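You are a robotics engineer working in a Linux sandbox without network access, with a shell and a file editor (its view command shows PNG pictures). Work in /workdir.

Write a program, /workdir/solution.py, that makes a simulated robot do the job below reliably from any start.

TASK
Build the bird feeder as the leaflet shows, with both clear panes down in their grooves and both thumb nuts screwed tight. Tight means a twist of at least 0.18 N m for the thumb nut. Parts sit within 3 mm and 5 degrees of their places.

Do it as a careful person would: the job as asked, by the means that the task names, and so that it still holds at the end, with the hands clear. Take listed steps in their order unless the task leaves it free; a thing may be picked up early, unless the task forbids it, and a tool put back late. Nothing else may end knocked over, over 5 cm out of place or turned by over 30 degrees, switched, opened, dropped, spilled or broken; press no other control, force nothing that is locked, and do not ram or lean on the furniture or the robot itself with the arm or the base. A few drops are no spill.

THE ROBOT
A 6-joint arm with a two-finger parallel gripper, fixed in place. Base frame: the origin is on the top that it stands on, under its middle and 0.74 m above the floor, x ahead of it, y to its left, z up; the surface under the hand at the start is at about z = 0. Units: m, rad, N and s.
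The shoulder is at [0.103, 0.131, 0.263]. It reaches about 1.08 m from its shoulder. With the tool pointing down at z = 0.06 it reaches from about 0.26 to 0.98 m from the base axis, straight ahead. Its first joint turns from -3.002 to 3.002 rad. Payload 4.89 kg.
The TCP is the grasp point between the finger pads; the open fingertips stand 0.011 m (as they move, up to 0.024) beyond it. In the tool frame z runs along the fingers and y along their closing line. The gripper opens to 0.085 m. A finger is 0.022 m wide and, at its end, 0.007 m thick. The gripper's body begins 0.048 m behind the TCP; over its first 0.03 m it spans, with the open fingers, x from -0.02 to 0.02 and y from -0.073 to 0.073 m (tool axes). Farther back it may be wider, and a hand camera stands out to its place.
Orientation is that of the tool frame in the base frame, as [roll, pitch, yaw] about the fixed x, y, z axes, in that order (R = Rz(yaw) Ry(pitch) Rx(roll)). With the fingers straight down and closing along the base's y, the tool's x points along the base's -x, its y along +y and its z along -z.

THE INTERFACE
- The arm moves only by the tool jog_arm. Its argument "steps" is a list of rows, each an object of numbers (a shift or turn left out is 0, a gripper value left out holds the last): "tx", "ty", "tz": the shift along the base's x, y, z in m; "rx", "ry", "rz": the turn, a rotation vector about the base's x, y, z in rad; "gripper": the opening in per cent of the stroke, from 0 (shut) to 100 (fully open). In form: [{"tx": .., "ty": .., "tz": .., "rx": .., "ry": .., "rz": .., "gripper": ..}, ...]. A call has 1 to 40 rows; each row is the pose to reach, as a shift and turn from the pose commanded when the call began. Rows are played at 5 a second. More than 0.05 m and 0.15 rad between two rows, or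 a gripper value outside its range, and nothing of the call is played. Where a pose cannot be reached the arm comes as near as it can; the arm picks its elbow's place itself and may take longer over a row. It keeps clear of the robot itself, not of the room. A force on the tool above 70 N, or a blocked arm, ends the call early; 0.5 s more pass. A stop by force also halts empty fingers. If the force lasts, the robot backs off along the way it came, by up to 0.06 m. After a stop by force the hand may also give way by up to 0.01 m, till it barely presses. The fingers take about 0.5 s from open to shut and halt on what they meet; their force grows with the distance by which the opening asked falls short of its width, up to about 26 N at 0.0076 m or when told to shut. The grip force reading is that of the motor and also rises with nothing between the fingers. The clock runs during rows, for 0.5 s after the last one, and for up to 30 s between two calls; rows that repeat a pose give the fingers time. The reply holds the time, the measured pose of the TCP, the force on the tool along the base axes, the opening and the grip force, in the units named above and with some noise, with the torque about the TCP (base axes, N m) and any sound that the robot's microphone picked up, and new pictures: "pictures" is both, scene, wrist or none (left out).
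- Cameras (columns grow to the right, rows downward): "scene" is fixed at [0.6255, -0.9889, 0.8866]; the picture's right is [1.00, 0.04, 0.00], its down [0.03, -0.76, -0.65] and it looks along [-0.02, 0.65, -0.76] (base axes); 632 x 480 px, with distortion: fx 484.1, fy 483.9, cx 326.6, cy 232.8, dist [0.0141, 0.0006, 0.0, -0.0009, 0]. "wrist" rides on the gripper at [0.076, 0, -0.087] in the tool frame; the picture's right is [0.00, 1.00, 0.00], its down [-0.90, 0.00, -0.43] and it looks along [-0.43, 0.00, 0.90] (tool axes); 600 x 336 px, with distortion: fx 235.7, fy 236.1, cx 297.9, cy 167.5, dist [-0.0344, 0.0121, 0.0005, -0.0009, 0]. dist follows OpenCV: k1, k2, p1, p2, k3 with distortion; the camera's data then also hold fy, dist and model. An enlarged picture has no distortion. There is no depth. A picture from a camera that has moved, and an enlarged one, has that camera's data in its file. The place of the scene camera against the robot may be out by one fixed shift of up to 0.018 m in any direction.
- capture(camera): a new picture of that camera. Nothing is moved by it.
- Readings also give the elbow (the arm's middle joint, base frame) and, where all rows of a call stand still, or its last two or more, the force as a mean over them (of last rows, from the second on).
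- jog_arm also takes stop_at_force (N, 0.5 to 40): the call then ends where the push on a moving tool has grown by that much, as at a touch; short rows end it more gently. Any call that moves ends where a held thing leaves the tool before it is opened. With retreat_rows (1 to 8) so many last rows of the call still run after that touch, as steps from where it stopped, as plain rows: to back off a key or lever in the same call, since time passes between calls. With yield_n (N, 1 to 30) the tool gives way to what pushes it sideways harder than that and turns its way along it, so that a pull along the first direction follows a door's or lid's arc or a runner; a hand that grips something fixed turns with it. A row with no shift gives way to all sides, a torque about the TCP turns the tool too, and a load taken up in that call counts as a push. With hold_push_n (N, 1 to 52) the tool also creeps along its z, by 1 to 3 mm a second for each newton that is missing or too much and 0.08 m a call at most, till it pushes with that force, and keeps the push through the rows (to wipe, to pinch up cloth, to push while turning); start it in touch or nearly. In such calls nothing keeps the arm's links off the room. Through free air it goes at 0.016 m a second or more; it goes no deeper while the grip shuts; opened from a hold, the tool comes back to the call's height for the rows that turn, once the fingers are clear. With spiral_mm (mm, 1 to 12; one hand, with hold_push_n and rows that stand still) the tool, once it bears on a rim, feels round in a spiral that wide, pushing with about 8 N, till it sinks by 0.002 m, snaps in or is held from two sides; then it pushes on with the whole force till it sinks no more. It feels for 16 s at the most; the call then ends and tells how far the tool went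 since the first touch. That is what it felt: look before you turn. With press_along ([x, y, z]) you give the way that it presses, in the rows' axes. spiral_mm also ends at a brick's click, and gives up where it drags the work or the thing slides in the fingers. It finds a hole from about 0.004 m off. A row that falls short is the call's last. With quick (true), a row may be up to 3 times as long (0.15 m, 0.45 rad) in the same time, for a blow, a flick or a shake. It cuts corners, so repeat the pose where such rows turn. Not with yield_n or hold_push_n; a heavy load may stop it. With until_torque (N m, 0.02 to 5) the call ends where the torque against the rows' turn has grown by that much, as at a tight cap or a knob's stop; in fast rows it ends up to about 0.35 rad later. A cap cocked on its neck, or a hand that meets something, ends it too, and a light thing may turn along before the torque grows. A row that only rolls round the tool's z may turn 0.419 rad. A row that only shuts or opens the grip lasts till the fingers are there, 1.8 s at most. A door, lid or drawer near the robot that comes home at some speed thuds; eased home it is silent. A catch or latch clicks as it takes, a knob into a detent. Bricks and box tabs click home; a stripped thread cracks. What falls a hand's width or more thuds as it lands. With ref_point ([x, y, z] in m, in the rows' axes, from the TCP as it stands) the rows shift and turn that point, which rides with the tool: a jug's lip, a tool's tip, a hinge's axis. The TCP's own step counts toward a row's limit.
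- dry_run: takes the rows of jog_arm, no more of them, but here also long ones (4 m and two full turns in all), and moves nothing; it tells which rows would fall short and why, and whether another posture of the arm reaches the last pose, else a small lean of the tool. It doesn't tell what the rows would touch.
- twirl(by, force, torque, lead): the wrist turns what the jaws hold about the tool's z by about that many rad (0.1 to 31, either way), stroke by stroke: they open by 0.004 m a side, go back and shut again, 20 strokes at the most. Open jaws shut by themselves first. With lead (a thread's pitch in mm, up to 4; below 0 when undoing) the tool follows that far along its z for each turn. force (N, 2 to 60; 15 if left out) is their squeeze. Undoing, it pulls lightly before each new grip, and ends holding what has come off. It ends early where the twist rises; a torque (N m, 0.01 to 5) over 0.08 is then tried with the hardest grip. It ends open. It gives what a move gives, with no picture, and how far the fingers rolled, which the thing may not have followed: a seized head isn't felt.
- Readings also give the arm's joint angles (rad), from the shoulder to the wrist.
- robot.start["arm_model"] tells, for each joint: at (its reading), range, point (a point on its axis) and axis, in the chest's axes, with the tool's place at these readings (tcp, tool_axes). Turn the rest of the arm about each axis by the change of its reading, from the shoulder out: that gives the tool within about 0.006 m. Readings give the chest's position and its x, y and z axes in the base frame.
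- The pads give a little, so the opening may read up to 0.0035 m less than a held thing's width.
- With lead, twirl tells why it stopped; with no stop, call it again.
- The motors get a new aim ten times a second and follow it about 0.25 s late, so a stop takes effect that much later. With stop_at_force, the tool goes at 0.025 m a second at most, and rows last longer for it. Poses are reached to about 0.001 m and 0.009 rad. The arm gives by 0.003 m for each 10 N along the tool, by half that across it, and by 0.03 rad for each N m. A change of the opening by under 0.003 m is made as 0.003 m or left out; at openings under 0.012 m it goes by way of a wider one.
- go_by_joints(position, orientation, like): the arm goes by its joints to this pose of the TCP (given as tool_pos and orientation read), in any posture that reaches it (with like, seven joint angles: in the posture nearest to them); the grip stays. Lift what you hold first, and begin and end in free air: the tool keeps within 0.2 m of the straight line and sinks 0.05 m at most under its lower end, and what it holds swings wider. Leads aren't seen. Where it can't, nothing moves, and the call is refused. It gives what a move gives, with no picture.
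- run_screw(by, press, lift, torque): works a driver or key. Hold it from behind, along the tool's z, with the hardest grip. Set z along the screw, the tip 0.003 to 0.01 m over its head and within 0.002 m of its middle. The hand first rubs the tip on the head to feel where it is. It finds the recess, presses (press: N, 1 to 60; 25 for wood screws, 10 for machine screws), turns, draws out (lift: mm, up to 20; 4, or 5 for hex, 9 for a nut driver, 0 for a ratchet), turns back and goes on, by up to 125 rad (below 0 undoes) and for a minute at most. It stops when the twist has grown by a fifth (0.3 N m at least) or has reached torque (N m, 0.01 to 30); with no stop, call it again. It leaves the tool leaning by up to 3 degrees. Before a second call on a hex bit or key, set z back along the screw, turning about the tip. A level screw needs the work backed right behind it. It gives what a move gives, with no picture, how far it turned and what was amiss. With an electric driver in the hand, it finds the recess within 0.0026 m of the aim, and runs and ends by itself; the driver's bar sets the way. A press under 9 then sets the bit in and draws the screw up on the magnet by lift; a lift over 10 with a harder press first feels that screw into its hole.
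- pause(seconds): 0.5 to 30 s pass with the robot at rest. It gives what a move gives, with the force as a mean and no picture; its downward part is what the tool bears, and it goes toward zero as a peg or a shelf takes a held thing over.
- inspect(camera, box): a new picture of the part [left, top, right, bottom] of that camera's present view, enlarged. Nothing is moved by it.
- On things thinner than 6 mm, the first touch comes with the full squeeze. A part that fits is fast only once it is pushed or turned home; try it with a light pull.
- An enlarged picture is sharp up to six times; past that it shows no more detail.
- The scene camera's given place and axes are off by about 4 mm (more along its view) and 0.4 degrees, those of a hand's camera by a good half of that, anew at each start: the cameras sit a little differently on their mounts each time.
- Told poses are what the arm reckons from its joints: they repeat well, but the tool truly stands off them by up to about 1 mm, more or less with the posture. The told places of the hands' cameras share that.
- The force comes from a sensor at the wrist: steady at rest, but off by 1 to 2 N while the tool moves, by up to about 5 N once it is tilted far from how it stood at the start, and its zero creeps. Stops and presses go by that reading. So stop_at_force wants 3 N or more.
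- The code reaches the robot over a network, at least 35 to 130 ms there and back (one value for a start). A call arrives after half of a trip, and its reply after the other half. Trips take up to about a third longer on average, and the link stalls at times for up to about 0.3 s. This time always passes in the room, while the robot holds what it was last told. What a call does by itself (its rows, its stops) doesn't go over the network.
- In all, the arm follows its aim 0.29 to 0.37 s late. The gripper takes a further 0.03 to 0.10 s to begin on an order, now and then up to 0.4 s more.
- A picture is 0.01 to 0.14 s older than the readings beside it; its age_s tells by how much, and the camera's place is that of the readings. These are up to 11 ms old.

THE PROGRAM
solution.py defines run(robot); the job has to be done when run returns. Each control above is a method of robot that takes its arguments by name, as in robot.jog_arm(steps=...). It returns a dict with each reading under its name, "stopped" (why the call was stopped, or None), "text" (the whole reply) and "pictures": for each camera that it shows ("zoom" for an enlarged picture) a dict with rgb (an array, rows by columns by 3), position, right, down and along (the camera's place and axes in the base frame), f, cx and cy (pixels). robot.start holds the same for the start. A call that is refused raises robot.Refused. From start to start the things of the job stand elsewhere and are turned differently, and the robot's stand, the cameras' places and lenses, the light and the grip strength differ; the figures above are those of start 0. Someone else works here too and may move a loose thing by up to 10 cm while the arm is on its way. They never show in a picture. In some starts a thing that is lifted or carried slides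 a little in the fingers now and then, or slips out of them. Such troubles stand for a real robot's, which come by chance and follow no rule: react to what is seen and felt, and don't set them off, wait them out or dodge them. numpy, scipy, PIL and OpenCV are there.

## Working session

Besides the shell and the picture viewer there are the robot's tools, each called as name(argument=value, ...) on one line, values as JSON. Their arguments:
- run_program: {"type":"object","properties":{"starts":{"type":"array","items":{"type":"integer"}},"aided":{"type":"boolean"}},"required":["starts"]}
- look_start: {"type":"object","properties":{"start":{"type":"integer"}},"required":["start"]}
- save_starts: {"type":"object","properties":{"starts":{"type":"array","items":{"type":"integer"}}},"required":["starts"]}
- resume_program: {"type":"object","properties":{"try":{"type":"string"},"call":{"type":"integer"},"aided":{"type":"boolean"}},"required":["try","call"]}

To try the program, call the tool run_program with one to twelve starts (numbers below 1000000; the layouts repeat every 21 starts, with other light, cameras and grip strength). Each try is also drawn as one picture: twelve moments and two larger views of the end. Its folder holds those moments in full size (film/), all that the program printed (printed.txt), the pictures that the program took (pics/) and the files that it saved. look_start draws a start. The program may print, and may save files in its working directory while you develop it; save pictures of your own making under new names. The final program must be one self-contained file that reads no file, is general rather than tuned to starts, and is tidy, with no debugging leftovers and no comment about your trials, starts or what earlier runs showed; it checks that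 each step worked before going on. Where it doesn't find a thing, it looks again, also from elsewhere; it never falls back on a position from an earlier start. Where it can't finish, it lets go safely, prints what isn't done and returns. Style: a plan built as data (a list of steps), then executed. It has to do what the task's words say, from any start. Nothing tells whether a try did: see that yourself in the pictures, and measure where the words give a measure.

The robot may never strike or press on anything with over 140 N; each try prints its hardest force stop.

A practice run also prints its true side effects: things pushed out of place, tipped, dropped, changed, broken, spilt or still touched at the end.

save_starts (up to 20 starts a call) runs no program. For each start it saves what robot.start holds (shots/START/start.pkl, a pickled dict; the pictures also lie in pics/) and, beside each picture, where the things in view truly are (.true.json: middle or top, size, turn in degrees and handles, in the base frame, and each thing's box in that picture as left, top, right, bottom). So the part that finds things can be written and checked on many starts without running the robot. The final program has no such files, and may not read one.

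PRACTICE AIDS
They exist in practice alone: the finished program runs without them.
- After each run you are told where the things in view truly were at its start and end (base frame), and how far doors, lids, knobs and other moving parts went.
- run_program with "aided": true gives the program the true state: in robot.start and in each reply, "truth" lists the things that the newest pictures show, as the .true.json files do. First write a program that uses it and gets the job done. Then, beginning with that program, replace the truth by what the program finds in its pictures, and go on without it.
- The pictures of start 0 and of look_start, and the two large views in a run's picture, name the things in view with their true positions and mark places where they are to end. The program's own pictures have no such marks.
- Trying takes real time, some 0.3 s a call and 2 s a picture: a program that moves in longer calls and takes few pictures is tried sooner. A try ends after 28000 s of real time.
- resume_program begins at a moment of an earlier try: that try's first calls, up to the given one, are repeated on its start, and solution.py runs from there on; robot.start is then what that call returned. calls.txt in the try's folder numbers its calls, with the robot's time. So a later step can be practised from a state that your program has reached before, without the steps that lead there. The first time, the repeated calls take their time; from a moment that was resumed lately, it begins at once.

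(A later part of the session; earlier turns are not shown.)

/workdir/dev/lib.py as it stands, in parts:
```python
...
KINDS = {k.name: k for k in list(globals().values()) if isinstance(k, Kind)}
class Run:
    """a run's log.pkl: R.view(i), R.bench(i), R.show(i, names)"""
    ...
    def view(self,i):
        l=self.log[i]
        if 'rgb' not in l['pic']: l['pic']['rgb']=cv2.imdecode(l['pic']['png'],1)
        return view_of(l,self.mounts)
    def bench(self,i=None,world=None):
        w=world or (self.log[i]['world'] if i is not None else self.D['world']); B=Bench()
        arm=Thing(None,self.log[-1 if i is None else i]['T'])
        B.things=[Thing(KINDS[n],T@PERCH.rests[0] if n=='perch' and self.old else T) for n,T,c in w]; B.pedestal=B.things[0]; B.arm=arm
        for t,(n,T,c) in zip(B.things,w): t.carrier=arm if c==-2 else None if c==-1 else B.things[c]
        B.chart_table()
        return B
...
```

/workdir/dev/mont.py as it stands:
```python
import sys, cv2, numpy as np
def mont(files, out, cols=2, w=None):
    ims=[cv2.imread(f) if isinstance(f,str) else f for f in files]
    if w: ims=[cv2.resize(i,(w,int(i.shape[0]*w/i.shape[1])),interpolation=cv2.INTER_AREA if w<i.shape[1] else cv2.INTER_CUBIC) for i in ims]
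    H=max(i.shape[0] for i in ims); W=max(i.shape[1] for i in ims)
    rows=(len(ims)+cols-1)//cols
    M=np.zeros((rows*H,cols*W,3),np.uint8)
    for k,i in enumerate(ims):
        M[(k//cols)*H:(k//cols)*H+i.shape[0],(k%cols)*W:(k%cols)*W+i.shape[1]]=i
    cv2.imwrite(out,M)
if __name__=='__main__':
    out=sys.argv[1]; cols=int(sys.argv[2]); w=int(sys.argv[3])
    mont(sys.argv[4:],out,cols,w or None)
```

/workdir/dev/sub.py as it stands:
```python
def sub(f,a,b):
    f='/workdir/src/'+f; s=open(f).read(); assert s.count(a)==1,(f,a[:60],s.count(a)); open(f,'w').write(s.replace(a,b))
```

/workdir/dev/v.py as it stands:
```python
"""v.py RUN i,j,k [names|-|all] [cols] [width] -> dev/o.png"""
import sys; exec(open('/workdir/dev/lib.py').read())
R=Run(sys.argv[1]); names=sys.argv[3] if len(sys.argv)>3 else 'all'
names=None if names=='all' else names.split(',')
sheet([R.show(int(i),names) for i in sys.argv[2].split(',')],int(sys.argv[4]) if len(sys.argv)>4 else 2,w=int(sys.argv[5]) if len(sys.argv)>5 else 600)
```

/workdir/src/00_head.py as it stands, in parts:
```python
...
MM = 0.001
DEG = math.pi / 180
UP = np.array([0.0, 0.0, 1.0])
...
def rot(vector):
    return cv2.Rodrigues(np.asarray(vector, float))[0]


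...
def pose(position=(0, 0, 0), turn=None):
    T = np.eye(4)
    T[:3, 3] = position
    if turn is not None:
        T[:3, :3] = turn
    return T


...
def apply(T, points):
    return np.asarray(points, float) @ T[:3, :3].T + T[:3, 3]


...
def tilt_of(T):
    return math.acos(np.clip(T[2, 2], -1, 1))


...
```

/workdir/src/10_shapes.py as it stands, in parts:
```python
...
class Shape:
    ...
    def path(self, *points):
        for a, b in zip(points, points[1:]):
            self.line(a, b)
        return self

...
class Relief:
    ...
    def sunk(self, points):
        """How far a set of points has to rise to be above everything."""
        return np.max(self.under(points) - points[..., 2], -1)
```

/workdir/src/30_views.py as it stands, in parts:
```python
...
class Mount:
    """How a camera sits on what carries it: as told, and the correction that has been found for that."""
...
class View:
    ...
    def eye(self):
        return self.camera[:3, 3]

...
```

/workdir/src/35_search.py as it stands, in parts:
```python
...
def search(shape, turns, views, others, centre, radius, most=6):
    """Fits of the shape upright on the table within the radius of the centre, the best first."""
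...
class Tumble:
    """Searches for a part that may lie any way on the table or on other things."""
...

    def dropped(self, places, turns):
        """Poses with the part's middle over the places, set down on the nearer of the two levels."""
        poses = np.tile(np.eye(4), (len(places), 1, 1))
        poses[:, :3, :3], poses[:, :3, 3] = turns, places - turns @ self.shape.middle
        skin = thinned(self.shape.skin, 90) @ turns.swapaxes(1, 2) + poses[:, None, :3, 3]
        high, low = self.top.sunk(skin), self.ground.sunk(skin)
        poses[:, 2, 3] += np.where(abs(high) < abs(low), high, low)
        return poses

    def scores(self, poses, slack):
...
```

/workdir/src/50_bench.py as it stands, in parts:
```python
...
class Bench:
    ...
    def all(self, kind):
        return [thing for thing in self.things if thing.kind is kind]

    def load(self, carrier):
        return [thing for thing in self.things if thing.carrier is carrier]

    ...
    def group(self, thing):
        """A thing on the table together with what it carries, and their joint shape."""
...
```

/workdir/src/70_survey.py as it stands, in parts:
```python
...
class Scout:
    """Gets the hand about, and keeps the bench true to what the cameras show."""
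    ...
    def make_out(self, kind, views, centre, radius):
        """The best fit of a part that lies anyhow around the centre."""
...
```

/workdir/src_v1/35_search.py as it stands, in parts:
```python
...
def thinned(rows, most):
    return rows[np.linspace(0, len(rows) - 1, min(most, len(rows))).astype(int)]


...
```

View /workdir/dev/o.png

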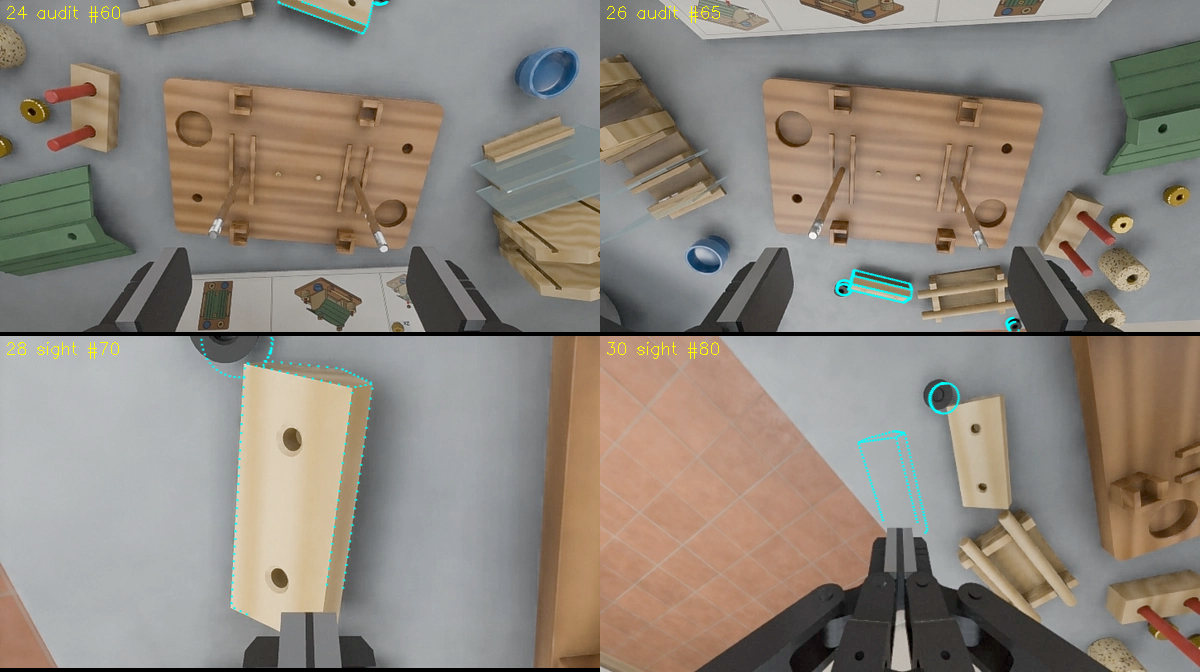

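```bash
cd /workdir; for r in runs/019_* runs/021_* runs/025_* runs/026_*; do grep -A400 'left the fingers' $r/trace.txt | grep -E 'left the fingers|< found' | awk -v r=$(basename $r) '/left the/{p=$0; getline; print r, p, $0}' | cut -c1-150; done; ls runs | wc -l
```

```text
019_start1  ! advance: the thumb nut left the fingers  < found [ 402.  -480.3    0. ] [-0.0, -0.0, -67.4] 
019_start13  ! advance: the pane left the fingers  < found [ 262.6 -165.4    5.2] [-3.46, 1.89, -43.15] gable stand
019_start19  ! advance: the pane left the fingers  < found [ 303.9 -182.5    5.9] [1.2, 4.64, 146.1] gable stand
019_start5  ! advance: the seed wedge left the fingers  < found [318.3 355.1   0. ] [-0.0, 0.0, 25.39] 
019_start5  ! advance: the pane left the fingers  < found [136.5 281.3   7.4] [0.19, -0.58, -128.22] gable stand
021_start24  ! advance: the water dish left the fingers  < found [ 341.4 -295.6    0. ] [0.0, -0.0, 64.62] 
021_start24  ! advance: the pane left the fingers  ! advance: the pane left the fingers
021_start33  ! advance: the thumb nut left the fingers  < found [ 930.2 -212.3    0. ] [0.0, -0.0, 158.06] 
021_start34  ! advance: the gable left the fingers  < found [340.6 -83.6   6.4] [-0.27, -0.15, 137.27] gable stand
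025_start47  ! advance: the roof left the fingers  < found [462.8 780.4   0. ] [-0.0, 0.0, -146.22] 
025_start47  ! advance: the thumb nut left the fingers  < found [601.2 710.3   0. ] [-0.01, -0.0, -171.69] 
025_start53  ! advance: the thumb nut left the fingers  < found [ 580.9 -425.2   15.2] [5.72, -179.9, 0.0] 
026_start28  ! advance: the water dish left the fingers  < found [ 295.9 -288.9   19.9] [81.61, 39.35, -111.07] 
026_start28  ! advance: the suet roll left the fingers  < found [ 553.2 -662.8    0. ] [-0.0, -0.0, -18.78] 
026_start42  ! advance: the suet roll left the fingers  < found [ 589.  -628.3    0. ] [0.0, -0.0, 36.67] 
026_start42  ! advance: the pane left the fingers  < found [376.1 -81.6   6.5] [4.58, -0.94, -24.64] 
026_start53  ! advance: the pane left the fingers  < found [ 328.9 -102.5    6.3] [0.06, -0.08, 122.33] gable stand
026_start60  ! advance: the suet roll left the fingers  < found [ 562.7 -679.4    0. ] [0.0, -0.0, 74.74] 
026_start60  ! advance: the suet roll left the fingers  < found [ 544.9 -657.3    0. ] [0.0, -0.0, 30.29] 
114
```

```bash
cd /workdir; awk '/advance gable gable c371/{on=1} /advance gable gable c429/{on=0} on' runs/029_start66/trace.txt | cut -c1-190 | grep -v 'fit\[review\|fit\[refit' | head -90
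```

```text
 > advance gable gable c371
 > choose gable gable 
 < choose cost 0.4 pinch (0, 0, 98) lean 0 open 34 berth feeder floor
   #374 jog_arm n=20  d=[-52.6 154.8  48.1] t=608 at [384.7 -76.9 155.7] F=[0.3 0.  0.4] tq=[-0.01, 0.02, 0.0] gap=33.6 g=0 
 > sight gable 
   #375 pic 154 wrist 
   #376 pic 155 wrist zoom
   sure? 0.81+1.00 at [373. -86.   0.]
   fit[sight] gable m=0.93 n=392 moved [-0.9  0.1  0. ] [0.1, 0.52, -0.13]
   #377 pic 156 scene 
 > pick gable  
   #378 jog_arm n=2  d=[0.2 0.2 0.3] t=610 at [384.7 -76.9 155.8] F=[0.5 0.  0.2] tq=[0.01, 0.08, 0.0] gap=33.6 g=0 
   #379 jog_arm n=11 stop_a=6 d=[  0.    0.  -37.3] t=613 at [384.9 -77.  118.8] F=[0.3 0.1 0.5] tq=[0.0, 0.05, 0.01] gap=33.6 g=0 
   #380 jog_arm n=2  d=[0. 0. 0.] t=614 at [384.9 -77.  118.9] F=[0.2 0.1 1.3] tq=[-0.02, 0.05, 0.02] gap=18.0 g=41 
   #382 jog_arm n=9  d=[ 14.8  -1.3 115.6] t=617 at [399.2 -77.6 233.9] F=[ 0.   0.2 -0.6] tq=[-0.03, 0.01, 0.0] gap=18.0 g=40 
 * dev drop
   #383 jog_arm n=2  d=[0. 0. 0.] t=618 at [399.6 -78.1 234. ] F=[ 0.   0.2 -0.3] tq=[-0.03, 0.0, -0.01] gap=48.5 g=0 heard: thud
   #384 jog_arm n=2  d=[0. 0. 0.] t=620 at [399.6 -78.1 233.9] F=[ 0.3  0.  -0.2] tq=[0.01, 0.04, -0.02] gap=57.6 g=0 
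 ! advance: the gable left the fingers
 > advance gable gable c384
 > find_part gable 
   #386 jog_arm n=9  d=[-63.7  14.7  -3.3] t=623 at [335.9 -62.8 230.8] F=[0.5 0.5 0.1] tq=[-0.06, 0.07, -0.01] gap=85.2 g=0 
   #387 pic 157 wrist 
   #388 pic 158 wrist zoom
   #390 jog_arm n=21  d=[ 82.5 -77.8  -0. ] t=628 at [ 418.9 -141.4  231.1] F=[-0.1  0.2 -0.2] tq=[-0.03, 0.0, -0.01] gap=85.2 g=0 
   #391 pic 159 wrist 
   #392 pic 160 wrist zoom
   #394 jog_arm n=24  d=[ 20.8  71.7 -20.8] t=634 at [439.9 -69.4 209.9] F=[0.2 0.2 0.3] tq=[-0.03, 0.04, 0.0] gap=85.2 g=0 
   #395 jog_arm n=14  d=[ 5.2 38.7 20.8] t=638 at [444.3 -30.6 230.5] F=[ 0.1  0.2 -0.3] tq=[-0.02, -0.01, -0.01] gap=85.2 g=0 
   #396 pic 161 wrist 
   #397 pic 162 wrist zoom
   #398 pic 163 scene 
 > make_out gable    
   fit[best_of] gable m=0.29 n=1637 moved [ 0.9 -1.3  0.4] [-1.01, -1.58, -0.08]
   fit[best_of] gable m=0.33 n=347 moved [ 2.3  1.5 -1.9] [0.33, -0.69, 1.8]
   fit[best_of] gable m=0.30 n=629 moved [1.4 0.3 2. ] [0.52, -0.8, -0.04]
   fit[best_of] gable m=0.35 n=988 moved [-0.6 -0.6 -0.3] [-0.62, -0.64, 0.74]
   fit[best_of] gable m=0.41 n=984 moved [-1.3 -1.3  0.7] [-1.52, 0.17, 1.23]
   fit[best_of] gable m=0.37 n=974 moved [ 1.4 -3.6 -1.7] [-1.97, -1.29, 0.14]
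   fit[best_of] gable m=0.42 n=800 moved [-0.9  1.8 -2.6] [1.35, 1.96, 2.43]
   fit[best_of] gable m=0.40 n=741 moved [ 1.1 -0.1  0.5] [0.54, 1.14, 1.77]
   fit[best_of] gable m=0.41 n=728 moved [-0.7  1.1 -0.8] [0.25, 0.36, -0.69]
   fit[best_of] gable m=0.36 n=992 moved [-1.2 -0.1  0.5] [-0.73, 0.63, 0.68]
   fit[best_of] gable m=0.34 n=704 moved [ 1.9  2.1 -1. ] [1.3, -0.09, 2.04]
   fit[best_of] gable m=0.42 n=772 moved [1.3 0.2 0.8] [0.63, 0.04, 1.22]
   fit[best_of] gable m=0.35 n=651 moved [-1.5  2.1 -0.5] [1.85, 1.83, -1.37]
   fit[best_of] gable m=0.44 n=867 moved [-1.2 -2.6 -1.4] [-1.38, -1.11, -2.0]
   fit[best_of] gable m=0.39 n=620 moved [-0.1  0.8 -0.3] [0.03, 1.11, -0.46]
 < make_out m=0.44 c=0.76 n=867 [ 638.1 -277.8   75.1] [-7.59, -102.53, -58.2]
   (cpu 10 s)
   #400 jog_arm n=24  d=[  88.8 -215.9   48.9] t=653 at [ 533.7 -246.6  279.7] F=[ 0.3 -0.1 -0.1] tq=[0.03, 0.05, 0.0] gap=85.2 g=0 
   #401 pic 164 wrist 
   #402 pic 165 wrist zoom
   #404 jog_arm n=21  d=[103.3 -46.7  -0. ] t=659 at [ 636.6 -293.5  279.7] F=[-0.2  0.4  0.4] tq=[-0.06, -0.04, -0.01] gap=85.2 g=0 
   #405 pic 166 wrist 
   #406 pic 167 wrist zoom
   #408 jog_arm n=24  d=[ -4.9  75.3 -57.1] t=665 at [ 631.6 -217.8  222.7] F=[ 0.3 -0.1  0. ] tq=[0.03, 0.04, -0.01] gap=85.2 g=0 
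   #409 jog_arm n=14  d=[-6.2 37.5 57.1] t=668 at [ 625.8 -180.9  279.9] F=[ 0.5  0.2 -0.3] tq=[-0.02, 0.07, 0.0] gap=85.2 g=0 
   #410 pic 168 wrist 
   #411 pic 169 wrist zoom
 > make_out gable    
   fit[best_of] gable m=0.40 n=478 moved [-0.6  1.  -0.9] [1.29, 0.09, -0.36]
   fit[best_of] gable m=0.37 n=1516 moved [-0.7 -1.4  0.2] [-0.53, 0.49, 1.28]
   fit[best_of] gable m=0.40 n=1023 moved [-0.8  2.  -1.2] [1.86, 0.07, 0.88]
   fit[best_of] gable m=0.40 n=1238 moved [-0.2  0.4  0.9] [-0.36, 0.99, -0.01]
   fit[best_of] gable m=0.38 n=1422 moved [ 1.7  0.1 -0.1] [-0.22, -1.23, -0.09]
   fit[best_of] gable m=0.39 n=1496 moved [-0.5 -1.1 -0.4] [0.32, -0.73, -2.32]
   fit[best_of] gable m=0.45 n=1362 moved [-0.6  1.6 -0.1] [1.0, 2.04, -1.29]
   fit[best_of] gable m=0.44 n=1714 moved [-2.3 -0.1 -1.3] [-0.68, 0.89, -0.38]
   fit[best_of] gable m=0.39 n=1521 moved [ 1.9 -0.3 -1. ] [-0.94, -0.65, -0.11]
   fit[best_of] gable m=0.43 n=1500 moved [-0.8 -1.6 -1.4] [-0.7, 0.04, 0.02]
   fit[best_of] gable m=0.40 n=1502 moved [ 3.  -0.2  0.6] [-0.8, 0.02, -0.0]
   fit[best_of] gable m=0.40 n=493 moved [-0.7  0.2  0.2] [0.09, 0.38, -0.29]
   fit[best_of] gable m=0.41 n=467 moved [ 0.2 -2.4  0. ] [-0.89, -0.62, -1.07]
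   fit[best_of] gable m=0.43 n=458 moved [ 0.1  1.6 -0.6] [1.01, 0.56, -0.26]
   fit[best_of] gable m=0.38 n=513 moved [ 0.7 -0.4  0.3] [-0.24, 0.08, -0.53]
 < make_out m=0.43 c=0.92 n=458 [385.3 -77.3 115.7] [173.83, -45.01, 0.88]
   sure? 0.43+0.92 at [385.3 -77.3 115.7]
 < found [385.3 -77.3 115.7] [173.83, -45.01, 0.88] gable stand
 > audit  
   (cpu 9 s)
   #413 jog_arm n=26  d=[-109.  -135.9   15.1] t=683 at [ 516.2 -316.4  295.1] F=[0.7 0.3 0.4] tq=[-0.03, 0.11, -0.01] gap=85.2 g=0 
   #414 pic 170 wrist 
   #415 pic 171 wrist zoom
   #417 jog_arm n=25  d=[ 88.2  75.4 -22.6] t=689 at [ 605.1 -241.2  272.2] F=[0.3 0.  0. ] tq=[0.0, 0.06, -0.01] gap=85.2 g=0 
   #418 jog_arm n=5  d=[10.2 11.1 22.5] t=691 at [ 615.  -230.1  294.8] F=[ 0.5  0.  -0.1] tq=[0.0, 0.07, -0.01] gap=85.2 g=0 
   #419 pic 172 wrist 
   #420 pic 173 wrist zoom
 > review  
 > advance gable gable c420
```

```bash
cd /workdir; python3 dev/v.py 029_start66 158,160,162,163 "gable stand,gable,pane" 2 600; python3 - <<'E'
exec(open('/workdir/dev/lib.py').read())
R=Run('029_start66')
for i in (156,163,171):
    for t in R.log[i]['truth']['things'] if isinstance(R.log[i]['truth'],dict) else R.log[i]['truth']:
        if 'gable' in t['name']: print(i,{k:v for k,v in t.items() if k!='box'})
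E
```

```text
156 {'name': 'gable', 'centre': [0.385, -0.077, 0.061], 'size': [0.018, 0.1, 0.11], 'yaw': -143.0, 'tilt': 0, 'foot_top_z': [0.006, 0.116]}
156 {'name': 'gable', 'centre': [0.431, -0.043, 0.061], 'size': [0.018, 0.1, 0.11], 'yaw': -143.0, 'tilt': 0, 'foot_top_z': [0.006, 0.116]}
163 {'name': 'gable', 'centre': [0.368, -0.103, 0.065], 'size': [0.018, 0.1, 0.11], 'yaw': -143.0, 'tilt': 38, 'foot_top_z': [0.017, 0.114]}
163 {'name': 'gable', 'centre': [0.431, -0.043, 0.061], 'size': [0.018, 0.1, 0.11], 'yaw': -143.0, 'tilt': 0, 'foot_top_z': [0.006, 0.116]}
171 {'name': 'gable', 'centre': [0.368, -0.103, 0.065], 'size': [0.018, 0.1, 0.11], 'yaw': -143.0, 'tilt': 38, 'foot_top_z': [0.017, 0.114]}
171 {'name': 'gable', 'centre': [0.431, -0.043, 0.061], 'size': [0.018, 0.1, 0.11], 'yaw': -143.0, 'tilt': 0, 'foot_top_z': [0.006, 0.116]}
```

View /workdir/dev/o.png

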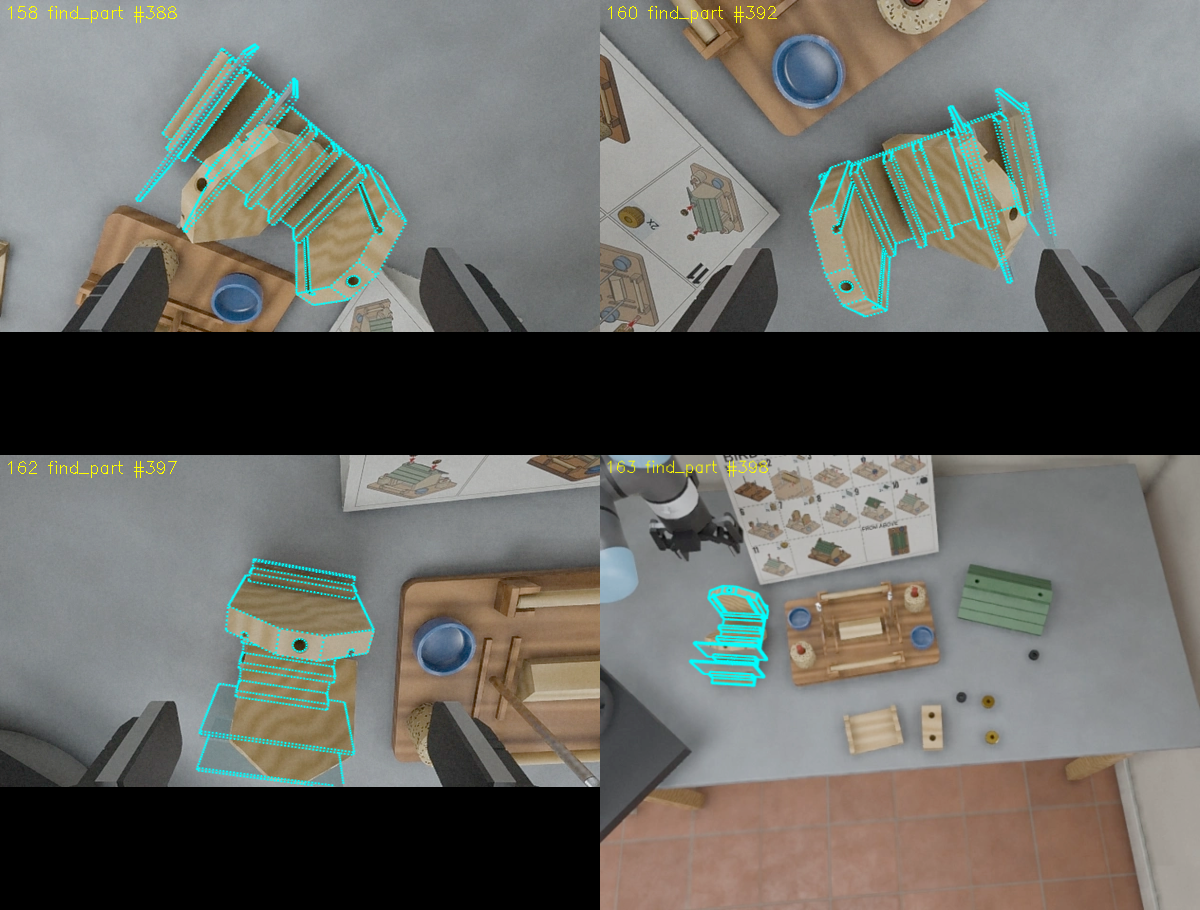

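```bash
cd /workdir; ls dev; for f in dev/t17.py dev/t23.py dev/t24.py dev/t25.py; do echo "== $f"; head -c 900 $f; done; grep -c '> find_part' runs/0[12][0-9]_*/trace.txt | grep -v ':0' | tr '\n' ' '; du -sh runs
```

```text
bad1.pkl
bad2.pkl
brief.sh
c1.py
c2.py
cases.py
d1.py
f1.py
f2.py
f3.py
f4.py
f5.py
lib.py
m1.py
m2.py
m3.py
mk.py
mont.py
moved.py
o.png
o2.py
ortho.py
p1.py
show.py
st.sh
stat.py
sub.py
sum.py
sv.py
t1.py
t10.py
t11.py
t12.py
t13.py
t14.py
t15.py
t16.py
t17.py
t18.py
t19.py
t2.py
t20.py
t21.py
t22.py
t23.py
t24.py
t25.py
t3.py
t4.py
t5.py
t6.py
t7.py
t8.py
t9.py
top.py
tr.sh
twist0_-0.5.pkl
twist0_0.pkl
v.py
world0.pkl
world1.pkl
world10.pkl
world12.pkl
world2.pkl
world3.pkl
world4.pkl
world5.pkl
world6.pkl
world8.pkl
worlds.pkl
worlds.py
== dev/t17.py
"""drags for the no-grip cases; tilts for flat gables"""
exec(open('/workdir/dev/lib.py').read())
def upto(s,n):
    B=world_bench(s); F=B.all(FLOOR)[0]
    for k,step in enumerate(PLAN[:n+1]):
        part=min([p for p in B.all(step.kind) if p.carrier is not F],key=lambda p:math.dist(p.place,F.place))
        if k<n: part.put(F.T@step.seat,F)
    return B,F,part,step
def way(B,F,part,step):
    return next(transfers(B,part,Berth(F,step.settings,step.travel)),None) or next((t for b in stages(B,part) for t in transfers(B,part,b)),None)
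if __name__=='__main__' and sys.argv[1]=='bad':
  cases=[(upto(s,n),T) for s,n,T in pickle.load(open('/workdir/dev/bad2.pkl','rb'))+pickle.load(open('/workdir/dev/bad1.pkl','rb'))]
  B,S=state(Run('019_start4'),'end'); cases.append(((B,B.all(FLOOR)[0],B.all(WEDGE)[0],PLAN[0]),B.all(WEDGE)[0].T))
  for (B,F,part,step),T in cases:
    part.put(T); out=''; t0=== dev/t23.py
"""false alarms of review in the check views"""
exec(open('/workdir/dev/lib.py').read())
for name in sys.argv[1:]:
    R=Run(name); out=[]; t=time.time(); n=0
    for i,l in enumerate(R.log):
        if l['tag']=='check' and l['cam']=='wrist' and l['zoom']:
            V=[R.view(i-1),R.view(i)]; B=R.bench(i+1); F=B.all(FLOOR)[0]; n+=1
            for p in B.load(F):
                f=fit(p.kind.shape,p.T,V,SEATED/2,3*MM,B.solids([p]),pose(p.place))
                if f.count>60 and f.match<.5: out.append('%d:%s %.2f/%d'%(i,p.kind.name,f.match,f.count))
    print(name,n,'%.0fs'%(time.time()-t),out,flush=True)
== dev/t24.py
"""match and colour in the shows_from_all_sides views"""
exec(open('/workdir/dev/lib.py').read())
import re
for name in sys.argv[1:]:
    R=Run(name); text=open(f'/workdir/runs/{name}/trace.txt').read()
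    for blk in text.split('> shows_from_all_sides ')[1:]:
        head=blk.split('fit[judge]')[0]; idx=[int(i) for i in re.findall(r' pic (\d+)',head)]; kind=re.search(r'fit\[judge\] (.*?) m=',blk).group(1)
        if not idx: continue
        V=[R.view(i) for i in idx]; B=R.bench(idx[-1]); B.arm.local=R.log[idx[-1]]['T']
        ax=lambda p:sum(np.linalg.norm(v.project(p.place)[0]/v.size-.5) for v in V[1::2])
        p=min(B.all(KINDS[kind]),key=ax); o=B.solids([p])
        f=fit(p.kind.shape,p.T,V,SEATED,3.5*MM,o,pose(p.place)); f.colour=likeness(p.kind.shape,f.T,V,o)[1,0]
        print(name,kind,'%.2f+%.2f n=%d'%(f.match,f.colour,f.count),sure(f),flush=True)
== dev/t25.py
"""scene camera settling offline"""
exec(open('/workdir/dev/lib.py').read())
class A: pass
U=np.array([1e3,1e3,1e3,1/DEG,1/DEG,1/DEG])
for name in sys.argv[1:]:
    R=Run(name); i=[i for i,l in enumerate(R.log) if l['cam']=='scene' and l['tag']=='survey']; i=[i[0]]+i[-2:]
    V=[R.view(k) for k in i]; ref=R.mounts['scene'].twist.copy(); S=Scout.__new__(Scout); S.arm=A(); S.arm.mounts=R.mounts
    full=state(R,'s0')[0]; S.bench=Bench(); S.bench.add(FLOOR,full.all(FLOOR)[0].T); R.mounts['scene'].twist=np.zeros(6); t=time.time()
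    m=lambda: fit(S.bench.group(S.floor)[1],S.floor.T,V,FIXED,1*MM).match
    S.settle_scene_camera(V); a=R.mounts['scene'].twist*U; ma=m(); S.bench=full; S.settle_scene_camera(V)
    print(name,'%.2f'%ma,a,'%.2f'%m(),R.mounts['scene'].twist*U,'%.0fs'%(time.time()-t),flush=True)
runs/018_start12/trace.txt:1 runs/019_start1/trace.txt:2 runs/019_start13/trace.txt:3 runs/019_start14/trace.txt:2 runs/019_start16/trace.txt:1 runs/019_start17/trace.txt:16 runs/019_start19/trace.txt:1 runs/019_start4/trace.txt:1 runs/019_start5/trace.txt:2 runs/019_start7/trace.txt:1 runs/020_start13/trace.txt:2 runs/021_start21/trace.txt:1 runs/021_start23/trace.txt:1 runs/021_start24/trace.txt:8 runs/021_start25/trace.txt:1 runs/021_start27/trace.txt:2 runs/021_start30/trace.txt:11 runs/021_start33/trace.txt:1 runs/021_start34/trace.txt:11 runs/021_start38/trace.txt:1 runs/022_start30/trace.txt:2 runs/024_start22/trace.txt:20 runs/024_start35/trace.txt:19 runs/025_start47/trace.txt:3 runs/025_start51/trace.txt:1 runs/025_start53/trace.txt:11 runs/025_start58/trace.txt:1 runs/026_start28/trace.txt:3 runs/026_start32/trace.txt:1 runs/026_start42/trace.txt:4 runs/026_start44/trace.txt:1 runs/026_start48/trace.txt:1 runs/026_start52/trace.txt:1 runs/026_start53/trace.txt:2 runs/026_start60/trace.txt:2 runs/029_start63/trace.txt:14 runs/029_start65/trace.txt:7 runs/029_start66/trace.txt:4 runs/029_start67/trace.txt:20 runs/029_start68/trace.txt:5 runs/029_start69/trace.txt:12 runs/029_start70/trace.txt:6 runs/029_start71/trace.txt:14 runs/029_start72/trace.txt:12 runs/029_start73/trace.txt:14 runs/029_start74/trace.txt:8 runs/029_start75/trace.txt:5 4.2G	runs
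```

```bash
cd /workdir; cat > dev/t26.py <<'E'
"""collects first-round find_part episodes with truth -> dev/eps/*.pkl"""
exec(open('/workdir/dev/lib.py').read())
import re
os.makedirs('/workdir/dev/eps',exist_ok=True)
NAMES={}
for name in sys.argv[1:]:
    text=open(f'/workdir/runs/{name}/trace.txt').read()
    if '> find_part' not in text: continue
    R=Run(name); seen=[]
    for blk in text.split('> find_part ')[1:]:
        kind=blk.split('\n')[0].strip(); head=blk.split('> make_out')[0]; idx=[int(i) for i in re.findall(r' pic (\d+)',head)]
        if len(idx)<3 or not R.log[idx[0]].get('truth'): continue
        B=R.bench(idx[0]); lost=[T for n,T in R.log[idx[0]]['lost'] if n==kind]
        K=KINDS[kind]; known=[t.place for t in B.all(K)]; tr=[]
        for i in idx:
            t=R.log[i]['truth']; t=t['things'] if isinstance(t,dict) else t
            tr+=[x for x in t if x['name']==kind and 'centre' in x and all(math.dist(x['centre'],k)>.008 for k in known)]
        if not tr or not lost: print(name,kind,'no truth'); continue
        c=apply(lost[-1],K.shape.middle)*[1,1,0]+UP*.02
        x=min(tr,key=lambda x:math.dist(x['centre'],c))
        if any(k==kind and math.dist(p,x['centre'])<.006 for k,p in seen): continue
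        seen.append((kind,x['centre']))
        mo=re.search(r'< make_out m=(\S+) c=(\S+)',blk).groups()
        log=[{k:v for k,v in R.log[i].items() if k!='truth'} for i in idx]
        pickle.dump(dict(log=log,mounts=R.D['mounts'],kind=kind,centre=c,truth=x,run=name),open(f'/workdir/dev/eps/{name}_{idx[0]}.pkl','wb'))
        print(name,idx[0],kind,x['centre'],'tilt',x['tilt'],'d=%.0f'%(1000*math.dist(c[:2],x['centre'][:2])),mo,flush=True)
E
python3 dev/t26.py $(ls runs | grep -E '^0(21|22|24|25|26|29)_') 2>&1 | cut -c1-120
```

```text
021_start21 51 water dish [0.252, -0.323, 0.017] tilt 0 d=69 ('0.80', '0.82')
021_start23 washer no truth
021_start24 43 water dish [0.341, -0.295, 0.017] tilt 0 d=34 ('0.81', '0.81')
021_start24 pane no truth
021_start24 pane no truth
021_start24 pane no truth
021_start24 pane no truth
021_start24 pane no truth
021_start24 pane no truth
021_start24 pane no truth
021_start25 washer no truth
021_start27 washer no truth
021_start27 washer no truth
021_start30 51 water dish [0.243, -0.209, 0.017] tilt 0 d=0 ('0.78', '0.80')
021_start30 roof no truth
021_start30 roof no truth
021_start30 roof no truth
021_start30 roof no truth
021_start30 roof no truth
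021_start30 roof no truth
021_start30 roof no truth
021_start30 roof no truth
021_start30 roof no truth
021_start30 roof no truth
021_start33 182 thumb nut [0.93, -0.213, 0.008] tilt 0 d=34 ('0.79', '0.70')
021_start34 100 gable [0.34, -0.083, 0.061] tilt 0 d=31 ('0.85', '0.93')
021_start34 roof no truth
021_start34 roof no truth
021_start34 roof no truth
021_start34 roof no truth
021_start34 roof no truth
021_start34 roof no truth
021_start34 roof no truth
021_start34 roof no truth
021_start34 roof no truth
021_start34 roof no truth
021_start38 washer no truth
022_start30 roof no truth
022_start30 roof no truth
024_start22 16 gable [0.479, 0.203, 0.009] tilt 90 d=27 ('0.94', '0.93')
024_start22 33 gable [0.475, 0.223, 0.009] tilt 90 d=21 ('0.92', '0.85')
024_start22 43 gable [0.493, 0.234, 0.009] tilt 90 d=21 ('0.91', '0.90')
024_start22 53 gable [0.515, 0.236, 0.009] tilt 90 d=21 ('0.90', '0.89')
Traceback (most recent call last):
  File "/workdir/dev/t26.py", line 23, in <module>
    mo=re.search(r'< make_out m=(\S+) c=(\S+)',blk).groups()
       ^^^^^^^^^^^^^^^^^^^^^^^^^^^^^^^^^^^^^^^^^^^^^^^^^^^
AttributeError: 'NoneType' object has no attribute 'groups'
```

```bash
cd /workdir; python3 - <<'E'
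s=open('dev/t26.py').read()
s=s.replace("""        if not tr or not lost: print(name,kind,'no truth'); continue
""","""        f=re.search(r'< found \\[(.*?)\\] \\[(.*?)\\]',blk)
        if not tr and f:
            T=pose(np.array(f.group(1).split(),float)*MM,rot(np.array(f.group(2).split(','),float)*DEG)); tr=[dict(centre=np.round(apply(T,K.shape.middle),3).tolist(),tilt='~%.0f'%(tilt_of(T)/DEG))]
        if not tr or not lost or '< make_out' not in blk: continue
""").replace("math.dist(p,x['centre'])<.006","math.dist(p,x['centre'])<.03 and (abs(p[2]-x['centre'][2])<.003)")
open('dev/t26.py','w').write(s)
E
rm -rf dev/eps; python3 dev/t26.py $(ls runs | grep -E '^0(21|22|24|25|26|29)_') 2>&1 | cut -c1-120 | sed 's/_start/_/; s/[(),\x27]//g'
```

```text
021_21 51 water dish [0.252 -0.323 0.017] tilt 0 d=69 0.80 0.82
021_23 162 washer [0.589 -0.342 0.154] tilt ~1 d=1 0.91 0.88
021_24 43 water dish [0.341 -0.295 0.017] tilt 0 d=34 0.81 0.81
021_25 175 washer [0.481 -0.233 0.168] tilt ~27 d=0 0.93 0.97
021_27 164 washer [0.569 -0.339 0.168] tilt ~28 d=1 0.73 0.98
021_27 205 washer [0.449 -0.266 0.168] tilt ~30 d=1 0.69 0.95
021_30 51 water dish [0.243 -0.209 0.017] tilt 0 d=0 0.78 0.80
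021_30 144 roof [0.912 -0.452 0.029] tilt ~0 d=79 0.96 0.99
021_33 182 thumb nut [0.93 -0.213 0.008] tilt 0 d=34 0.79 0.70
021_34 100 gable [0.34 -0.083 0.061] tilt 0 d=31 0.85 0.93
021_34 152 roof [0.846 -0.489 0.029] tilt ~0 d=107 0.91 0.99
021_38 154 washer [0.306 0.595 0.168] tilt ~139 d=0 0.91 0.96
022_30 0 roof [0.913 -0.452 0.029] tilt ~0 d=1 0.85 0.99
022_30 7 roof [0.934 -0.487 0.029] tilt ~0 d=41 0.96 1.00
024_22 16 gable [0.479 0.203 0.009] tilt 90 d=27 0.94 0.93
024_22 43 gable [0.493 0.234 0.009] tilt 90 d=21 0.91 0.90
024_35 16 gable [0.371 0.112 0.009] tilt 90 d=25 0.94 0.93
024_35 26 gable [0.387 -0.261 0.073] tilt 0 d=14 0.92 0.97
024_35 45 pane [0.364 0.127 0.019] tilt ~90 d=16 0.97 0.09
025_47 15 seed wedge [0.35 0.341 0.013] tilt 0 d=51 0.96 0.96
025_47 145 roof [0.463 0.78 0.029] tilt ~0 d=21 0.96 0.99
025_47 195 thumb nut [0.601 0.71 0.008] tilt 0 d=32 0.86 0.92
025_51 78 suet roll [0.82 -0.63 0.023] tilt 0 d=54 0.90 0.95
025_53 94 suet roll [0.328 -0.301 0.023] tilt 0 d=1 0.96 0.96
025_53 258 thumb nut [0.58 -0.425 0.008] tilt 180 d=30 0.69 0.61
025_53 306 suet peg [0.7 -0.271 0.024] tilt 90 d=47 0.56 0.85
025_58 15 seed wedge [0.282 -0.295 0.013] tilt 0 d=55 0.95 0.96
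026_28 43 water dish [0.285 -0.301 0.024] tilt 72 d=22 0.77 0.95
026_28 71 water dish [0.254 -0.357 0.017] tilt 0 d=98 0.77 0.81
026_28 117 suet roll [0.553 -0.663 0.023] tilt 0 d=21 0.92 0.97
026_32 51 water dish [0.277 -0.194 0.017] tilt 0 d=76 0.84 0.87
026_42 87 suet roll [0.666 -0.724 0.023] tilt 0 d=98 0.94 0.97
026_42 103 suet roll [0.589 -0.628 0.023] tilt 0 d=41 0.94 0.96
026_42 147 pane [0.375 -0.084 0.044] tilt ~5 d=5 0.64 0.64
026_44 141 washer [0.667 -0.197 0.005] tilt ~9 d=84 0.92 0.99
026_48 180 thumb nut [0.59 -0.621 0.008] tilt 0 d=68 0.81 0.82
026_52 156 washer [0.76 -0.59 0.005] tilt ~174 d=74 0.91 1.00
026_53 15 seed wedge [0.349 -0.297 0.013] tilt 0 d=62 0.90 0.98
026_53 139 pane [0.329 -0.103 0.044] tilt ~0 d=19 0.60 0.23
026_60 79 suet roll [0.563 -0.68 0.023] tilt 0 d=26 0.95 0.97
029_63 16 seed wedge [0.401 -0.369 0.011] tilt 145 d=78 0.97 0.95
029_65 16 seed wedge [0.327 -0.341 0.026] tilt 18 d=15 0.97 0.88
029_65 120 gable [0.329 -0.031 0.061] tilt 0 d=1 0.91 0.98
029_65 143 pane [0.346 -0.154 0.044] tilt ~160 d=13 0.66 0.58
029_65 243 roof [0.831 -0.478 0.029] tilt ~0 d=2 0.94 0.98
029_66 16 seed wedge [0.342 -0.292 0.013] tilt 0 d=4 0.95 0.95
029_66 60 perch [0.405 -0.458 0.02] tilt 0 d=1 0.85 0.92
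029_66 134 suet roll [0.782 -0.621 0.028] tilt 15 d=6 0.93 0.93
029_66 157 gable [0.368 -0.103 0.065] tilt 38 d=40 0.44 0.76
029_67 25 perch [0.446 -0.392 0.006] tilt 0 d=0 0.96 0.95
029_67 57 water dish [0.308 -0.325 0.017] tilt 0 d=59 0.80 0.74
029_67 121 suet roll [0.464 -0.404 0.023] tilt 0 d=19 0.93 0.92
029_67 162 pane [0.45 -0.119 0.03] tilt ~91 d=26 0.88 0.97
029_67 217 pane [0.285 -0.112 0.045] tilt ~178 d=58 0.64 0.31
029_68 52 water dish [0.224 0.284 0.024] tilt 72 d=30 0.41 0.89
029_68 88 suet peg [0.487 0.584 0.04] tilt 0 d=1 0.93 0.98
029_68 156 pane [0.095 0.379 0.044] tilt ~175 d=1 0.90 0.42
029_68 215 pane [0.202 0.528 0.069] tilt ~30 d=39 0.88 0.08
029_68 292 thumb nut [0.44 0.653 0.008] tilt 0 d=4 0.83 0.69
029_69 16 seed wedge [0.306 -0.381 0.013] tilt 0 d=12 0.92 0.78
029_69 48 perch [0.394 -0.505 0.02] tilt 0 d=1 0.81 0.84
029_69 98 suet peg [0.376 -0.48 0.017] tilt 80 d=44 0.93 0.73
029_69 139 gable [0.498 -0.232 0.052] tilt 91 d=69 0.93 0.98
029_69 155 gable [0.579 -0.197 0.031] tilt 91 d=15 0.86 0.99
029_69 209 gable [0.56 -0.173 0.029] tilt 90 d=80 0.86 0.82
029_70 16 seed wedge [0.43 -0.432 0.022] tilt 36 d=21 0.96 0.79
029_70 33 seed wedge [0.425 -0.429 0.016] tilt 7 d=3 0.96 0.86
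029_70 66 seed wedge [0.297 -0.335 0.013] tilt 0 d=5 0.87 0.87
029_70 92 perch [0.33 -0.369 0.006] tilt 1 d=1 0.93 0.91
029_70 124 water dish [0.471 -0.456 0.017] tilt 0 d=7 0.87 0.80
029_71 25 perch [0.52 -0.344 0.03] tilt 0 d=0 0.90 1.00
029_71 108 perch [0.593 -0.258 0.042] tilt 30 d=9 0.96 1.00
029_71 158 suet peg [0.53 -0.503 0.04] tilt 0 d=1 0.92 0.98
029_71 199 suet roll [0.469 -0.489 0.031] tilt 60 d=27 0.84 0.86
029_71 222 gable [0.481 -0.082 0.018] tilt 90 d=61 0.97 0.96
029_72 16 seed wedge [0.401 -0.375 0.013] tilt 0 d=5 0.87 0.81
029_72 75 suet peg [0.662 -0.473 0.006] tilt 90 d=82 0.90 0.98
029_72 155 gable [0.632 -0.16 0.029] tilt 67 d=52 0.93 0.96
029_72 171 gable [0.628 -0.156 0.025] tilt 73 d=114 0.95 0.87
029_72 204 gable [0.626 -0.153 0.016] tilt 82 d=118 0.95 0.88
029_72 228 gable [0.625 -0.153 0.009] tilt 90 d=80 0.62 0.99
029_72 243 gable [0.544 -0.067 0.009] tilt 90 d=13 0.92 0.91
029_72 256 gable [0.489 -0.034 0.009] tilt 90 d=3 0.93 0.89
029_73 15 seed wedge [0.353 -0.271 0.013] tilt 0 d=68 0.95 0.92
029_73 70 suet peg [0.571 -0.52 0.006] tilt 90 d=27 0.89 0.96
029_73 134 gable [0.345 -0.313 0.009] tilt 90 d=68 0.93 0.93
029_73 151 gable [0.277 -0.296 0.009] tilt 90 d=19 0.91 0.95
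029_73 179 gable [0.303 -0.26 0.009] tilt 90 d=21 0.91 0.91
029_73 269 gable [0.31 -0.295 0.009] tilt 90 d=19 0.89 0.91
029_74 112 gable [0.452 -0.066 0.071] tilt 32 d=34 0.91 0.91
029_74 135 gable [0.42 -0.055 0.081] tilt 0 d=1 0.87 0.90
029_74 158 pane [0.425 -0.044 0.044] tilt ~0 d=13 0.80 0.21
029_74 211 pane [0.653 -0.187 0.034] tilt ~89 d=70 0.88 0.68
029_74 225 pane [0.659 -0.186 0.031] tilt ~90 d=16 0.87 0.78
029_74 244 pane [0.367 -0.08 0.081] tilt ~90 d=5 0.48 0.35
029_74 301 roof [0.722 -0.563 0.029] tilt ~0 d=95 0.94 0.99
029_74 317 roof [0.729 -0.514 0.029] tilt ~0 d=24 0.96 0.97
029_75 16 seed wedge [0.586 -0.066 0.043] tilt 17 d=10 0.91 1.00
029_75 39 perch [0.674 0.015 0.029] tilt 83 d=36 0.89 1.00
029_75 89 suet peg [0.809 -0.085 0.006] tilt 90 d=72 0.90 0.99
029_75 130 suet roll [0.858 -0.06 0.023] tilt 0 d=19 0.92 0.94
029_75 210 roof [0.949 0.021 0.029] tilt ~0 d=1 0.88 1.00
```

```bash
cd /workdir; cat > dev/t27.py <<'E'
"""t27.py radius seeds eps... : make_out on stored episodes"""
exec(open('/workdir/dev/lib.py').read())
class A: pass
def episode(p):
    E=pickle.load(open(p,'rb')); R=Run.__new__(Run); R.log=E['log']; R.old=False; R.D={}
    R.mounts={k:Mount(t) for k,(t,w) in E['mounts'].items()}
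    for k,(t,w) in E['mounts'].items(): R.mounts[k].twist=w
    S=Scout.__new__(Scout); S.bench=R.bench(0); V=[R.view(i) for i in range(len(R.log))]
    return E,S,V
_init=Tumble.__init__
SEED=[0]
def init(self,*a): _init(self,*a); self.random=np.random.default_rng(SEED[0])
Tumble.__init__=init
if __name__=='__main__':
  for e in sys.argv[3:]:
    E,S,V=episode('/workdir/dev/eps/%s.pkl'%e.replace('_','_start',1) if '/' not in e else e); K=KINDS[E['kind']]; out=[]; t=time.time()
    for r in sys.argv[1].split(','):
      for SEED[0] in range(int(sys.argv[2])):
        f=S.make_out(K,V,E['centre'],float(r)); d=math.dist(apply(f.T,K.shape.middle),E['truth']['centre'])*1000
        out.append('%s%.2f/%.0f'%('' if d<6 else '*',f.match,d))
      out.append('|')
    print(os.path.basename(e),E['kind'],' '.join(out),'%.0fs'%(time.time()-t),flush=True)
E
(python3 dev/t27.py 0.14,0.06 4 029_66_157 029_68_52 029_74_244 029_71_108 & python3 dev/t27.py 0.14,0.06 4 025_53_306 026_53_139 029_74_112 029_72_155; wait)
```

```text
025_53_306 suet peg 0.81/1 *0.81/6 0.81/1 0.81/1 | 0.81/1 *0.82/7 0.81/1 0.81/1 | 72s
029_66_157 gable *0.52/253 *0.45/258 *0.54/261 *0.43/269 | *0.41/9 0.86/1 0.52/4 0.49/3 | 76s
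026_53_139 pane 0.59/0 *0.53/354 *0.50/354 0.59/0 | 0.59/0 0.59/0 0.59/0 0.59/0 | 60s
029_68_52 water dish 0.42/5 *0.43/7 0.44/5 *0.43/8 | *0.44/8 *0.43/7 0.46/5 0.42/5 | 70s
029_74_244 pane *0.72/10 *0.77/10 *0.77/10 0.55/3 | 0.63/2 *0.63/11 *0.77/10 *0.49/13 | 67s
029_74_112 gable 0.57/4 0.90/1 0.90/1 0.90/1 | 0.90/1 0.90/1 0.90/1 0.90/1 | 85s
029_71_108 perch 0.95/1 0.95/1 0.95/1 0.95/1 | 0.95/1 0.95/1 0.95/1 0.95/1 | 79s
029_72_155 gable 0.93/1 0.93/1 0.93/1 0.93/1 | 0.93/1 0.93/1 0.93/1 0.93/1 | 85s
```

```bash
cd /workdir; cp -r src src_029; python3 - <<'E'
exec(open('/workdir/dev/sub.py').read())
sub('35_search.py','''    def dropped(self, places, turns):
        """Poses with the part's middle over the places, set down on the nearer of the two levels."""
        poses = np.tile(np.eye(4), (len(places), 1, 1))
        poses[:, :3, :3], poses[:, :3, 3] = turns, places - turns @ self.shape.middle
        skin = thinned(self.shape.skin, 90) @ turns.swapaxes(1, 2) + poses[:, None, :3, 3]
        high, low = self.top.sunk(skin), self.ground.sunk(skin)
        poses[:, 2, 3] += np.where(abs(high) < abs(low), high, low)
        return poses
''','''    def dropped(self, places, turns):
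        """Poses with the part's middle at the places, but not above what is under it nor sunk into the ground."""
        poses = np.tile(np.eye(4), (len(places), 1, 1))
        poses[:, :3, :3], poses[:, :3, 3] = turns, places - turns @ self.shape.middle
        skin = thinned(self.shape.skin, 90) @ turns.swapaxes(1, 2) + poses[:, None, :3, 3]
        poses[:, 2, 3] += np.clip(0, self.ground.sunk(skin), self.top.sunk(skin))
        return poses
''')
E
(python3 dev/t27.py 0.14,0.06 4 029_66_157 029_68_52 029_74_244 029_71_108 & python3 dev/t27.py 0.14,0.06 4 025_53_306 026_53_139 029_74_112 029_72_155; wait)
```

```text
025_53_306 suet peg *0.80/6 0.81/5 0.81/1 0.81/4 | *0.69/8 *0.82/6 0.81/1 0.81/5 | 69s
029_66_157 gable *0.59/273 *0.55/274 *0.47/247 *0.46/242 | 0.42/2 0.75/2 0.39/4 0.86/1 | 73s
026_53_139 pane 0.59/0 *0.46/353 *0.55/367 0.59/0 | 0.59/0 0.59/0 0.59/0 0.59/0 | 56s
029_68_52 water dish 0.42/5 *0.43/7 0.44/5 *0.43/8 | *0.44/8 *0.43/7 0.46/5 0.42/5 | 66s
029_74_244 pane 0.56/3 *0.67/8 *0.77/10 *0.72/10 | *0.77/10 0.63/2 0.63/2 0.63/2 | 65s
029_74_112 gable 0.90/1 0.90/1 0.90/1 0.90/1 | 0.90/1 0.90/1 0.90/1 0.90/1 | 83s
029_71_108 perch 0.95/1 0.95/1 0.95/1 0.95/1 | 0.95/1 0.95/1 0.95/1 0.95/1 | 68s
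029_72_155 gable 0.93/1 0.93/1 0.93/1 0.93/1 | 0.93/1 0.93/1 0.93/1 0.93/1 | 75s
```

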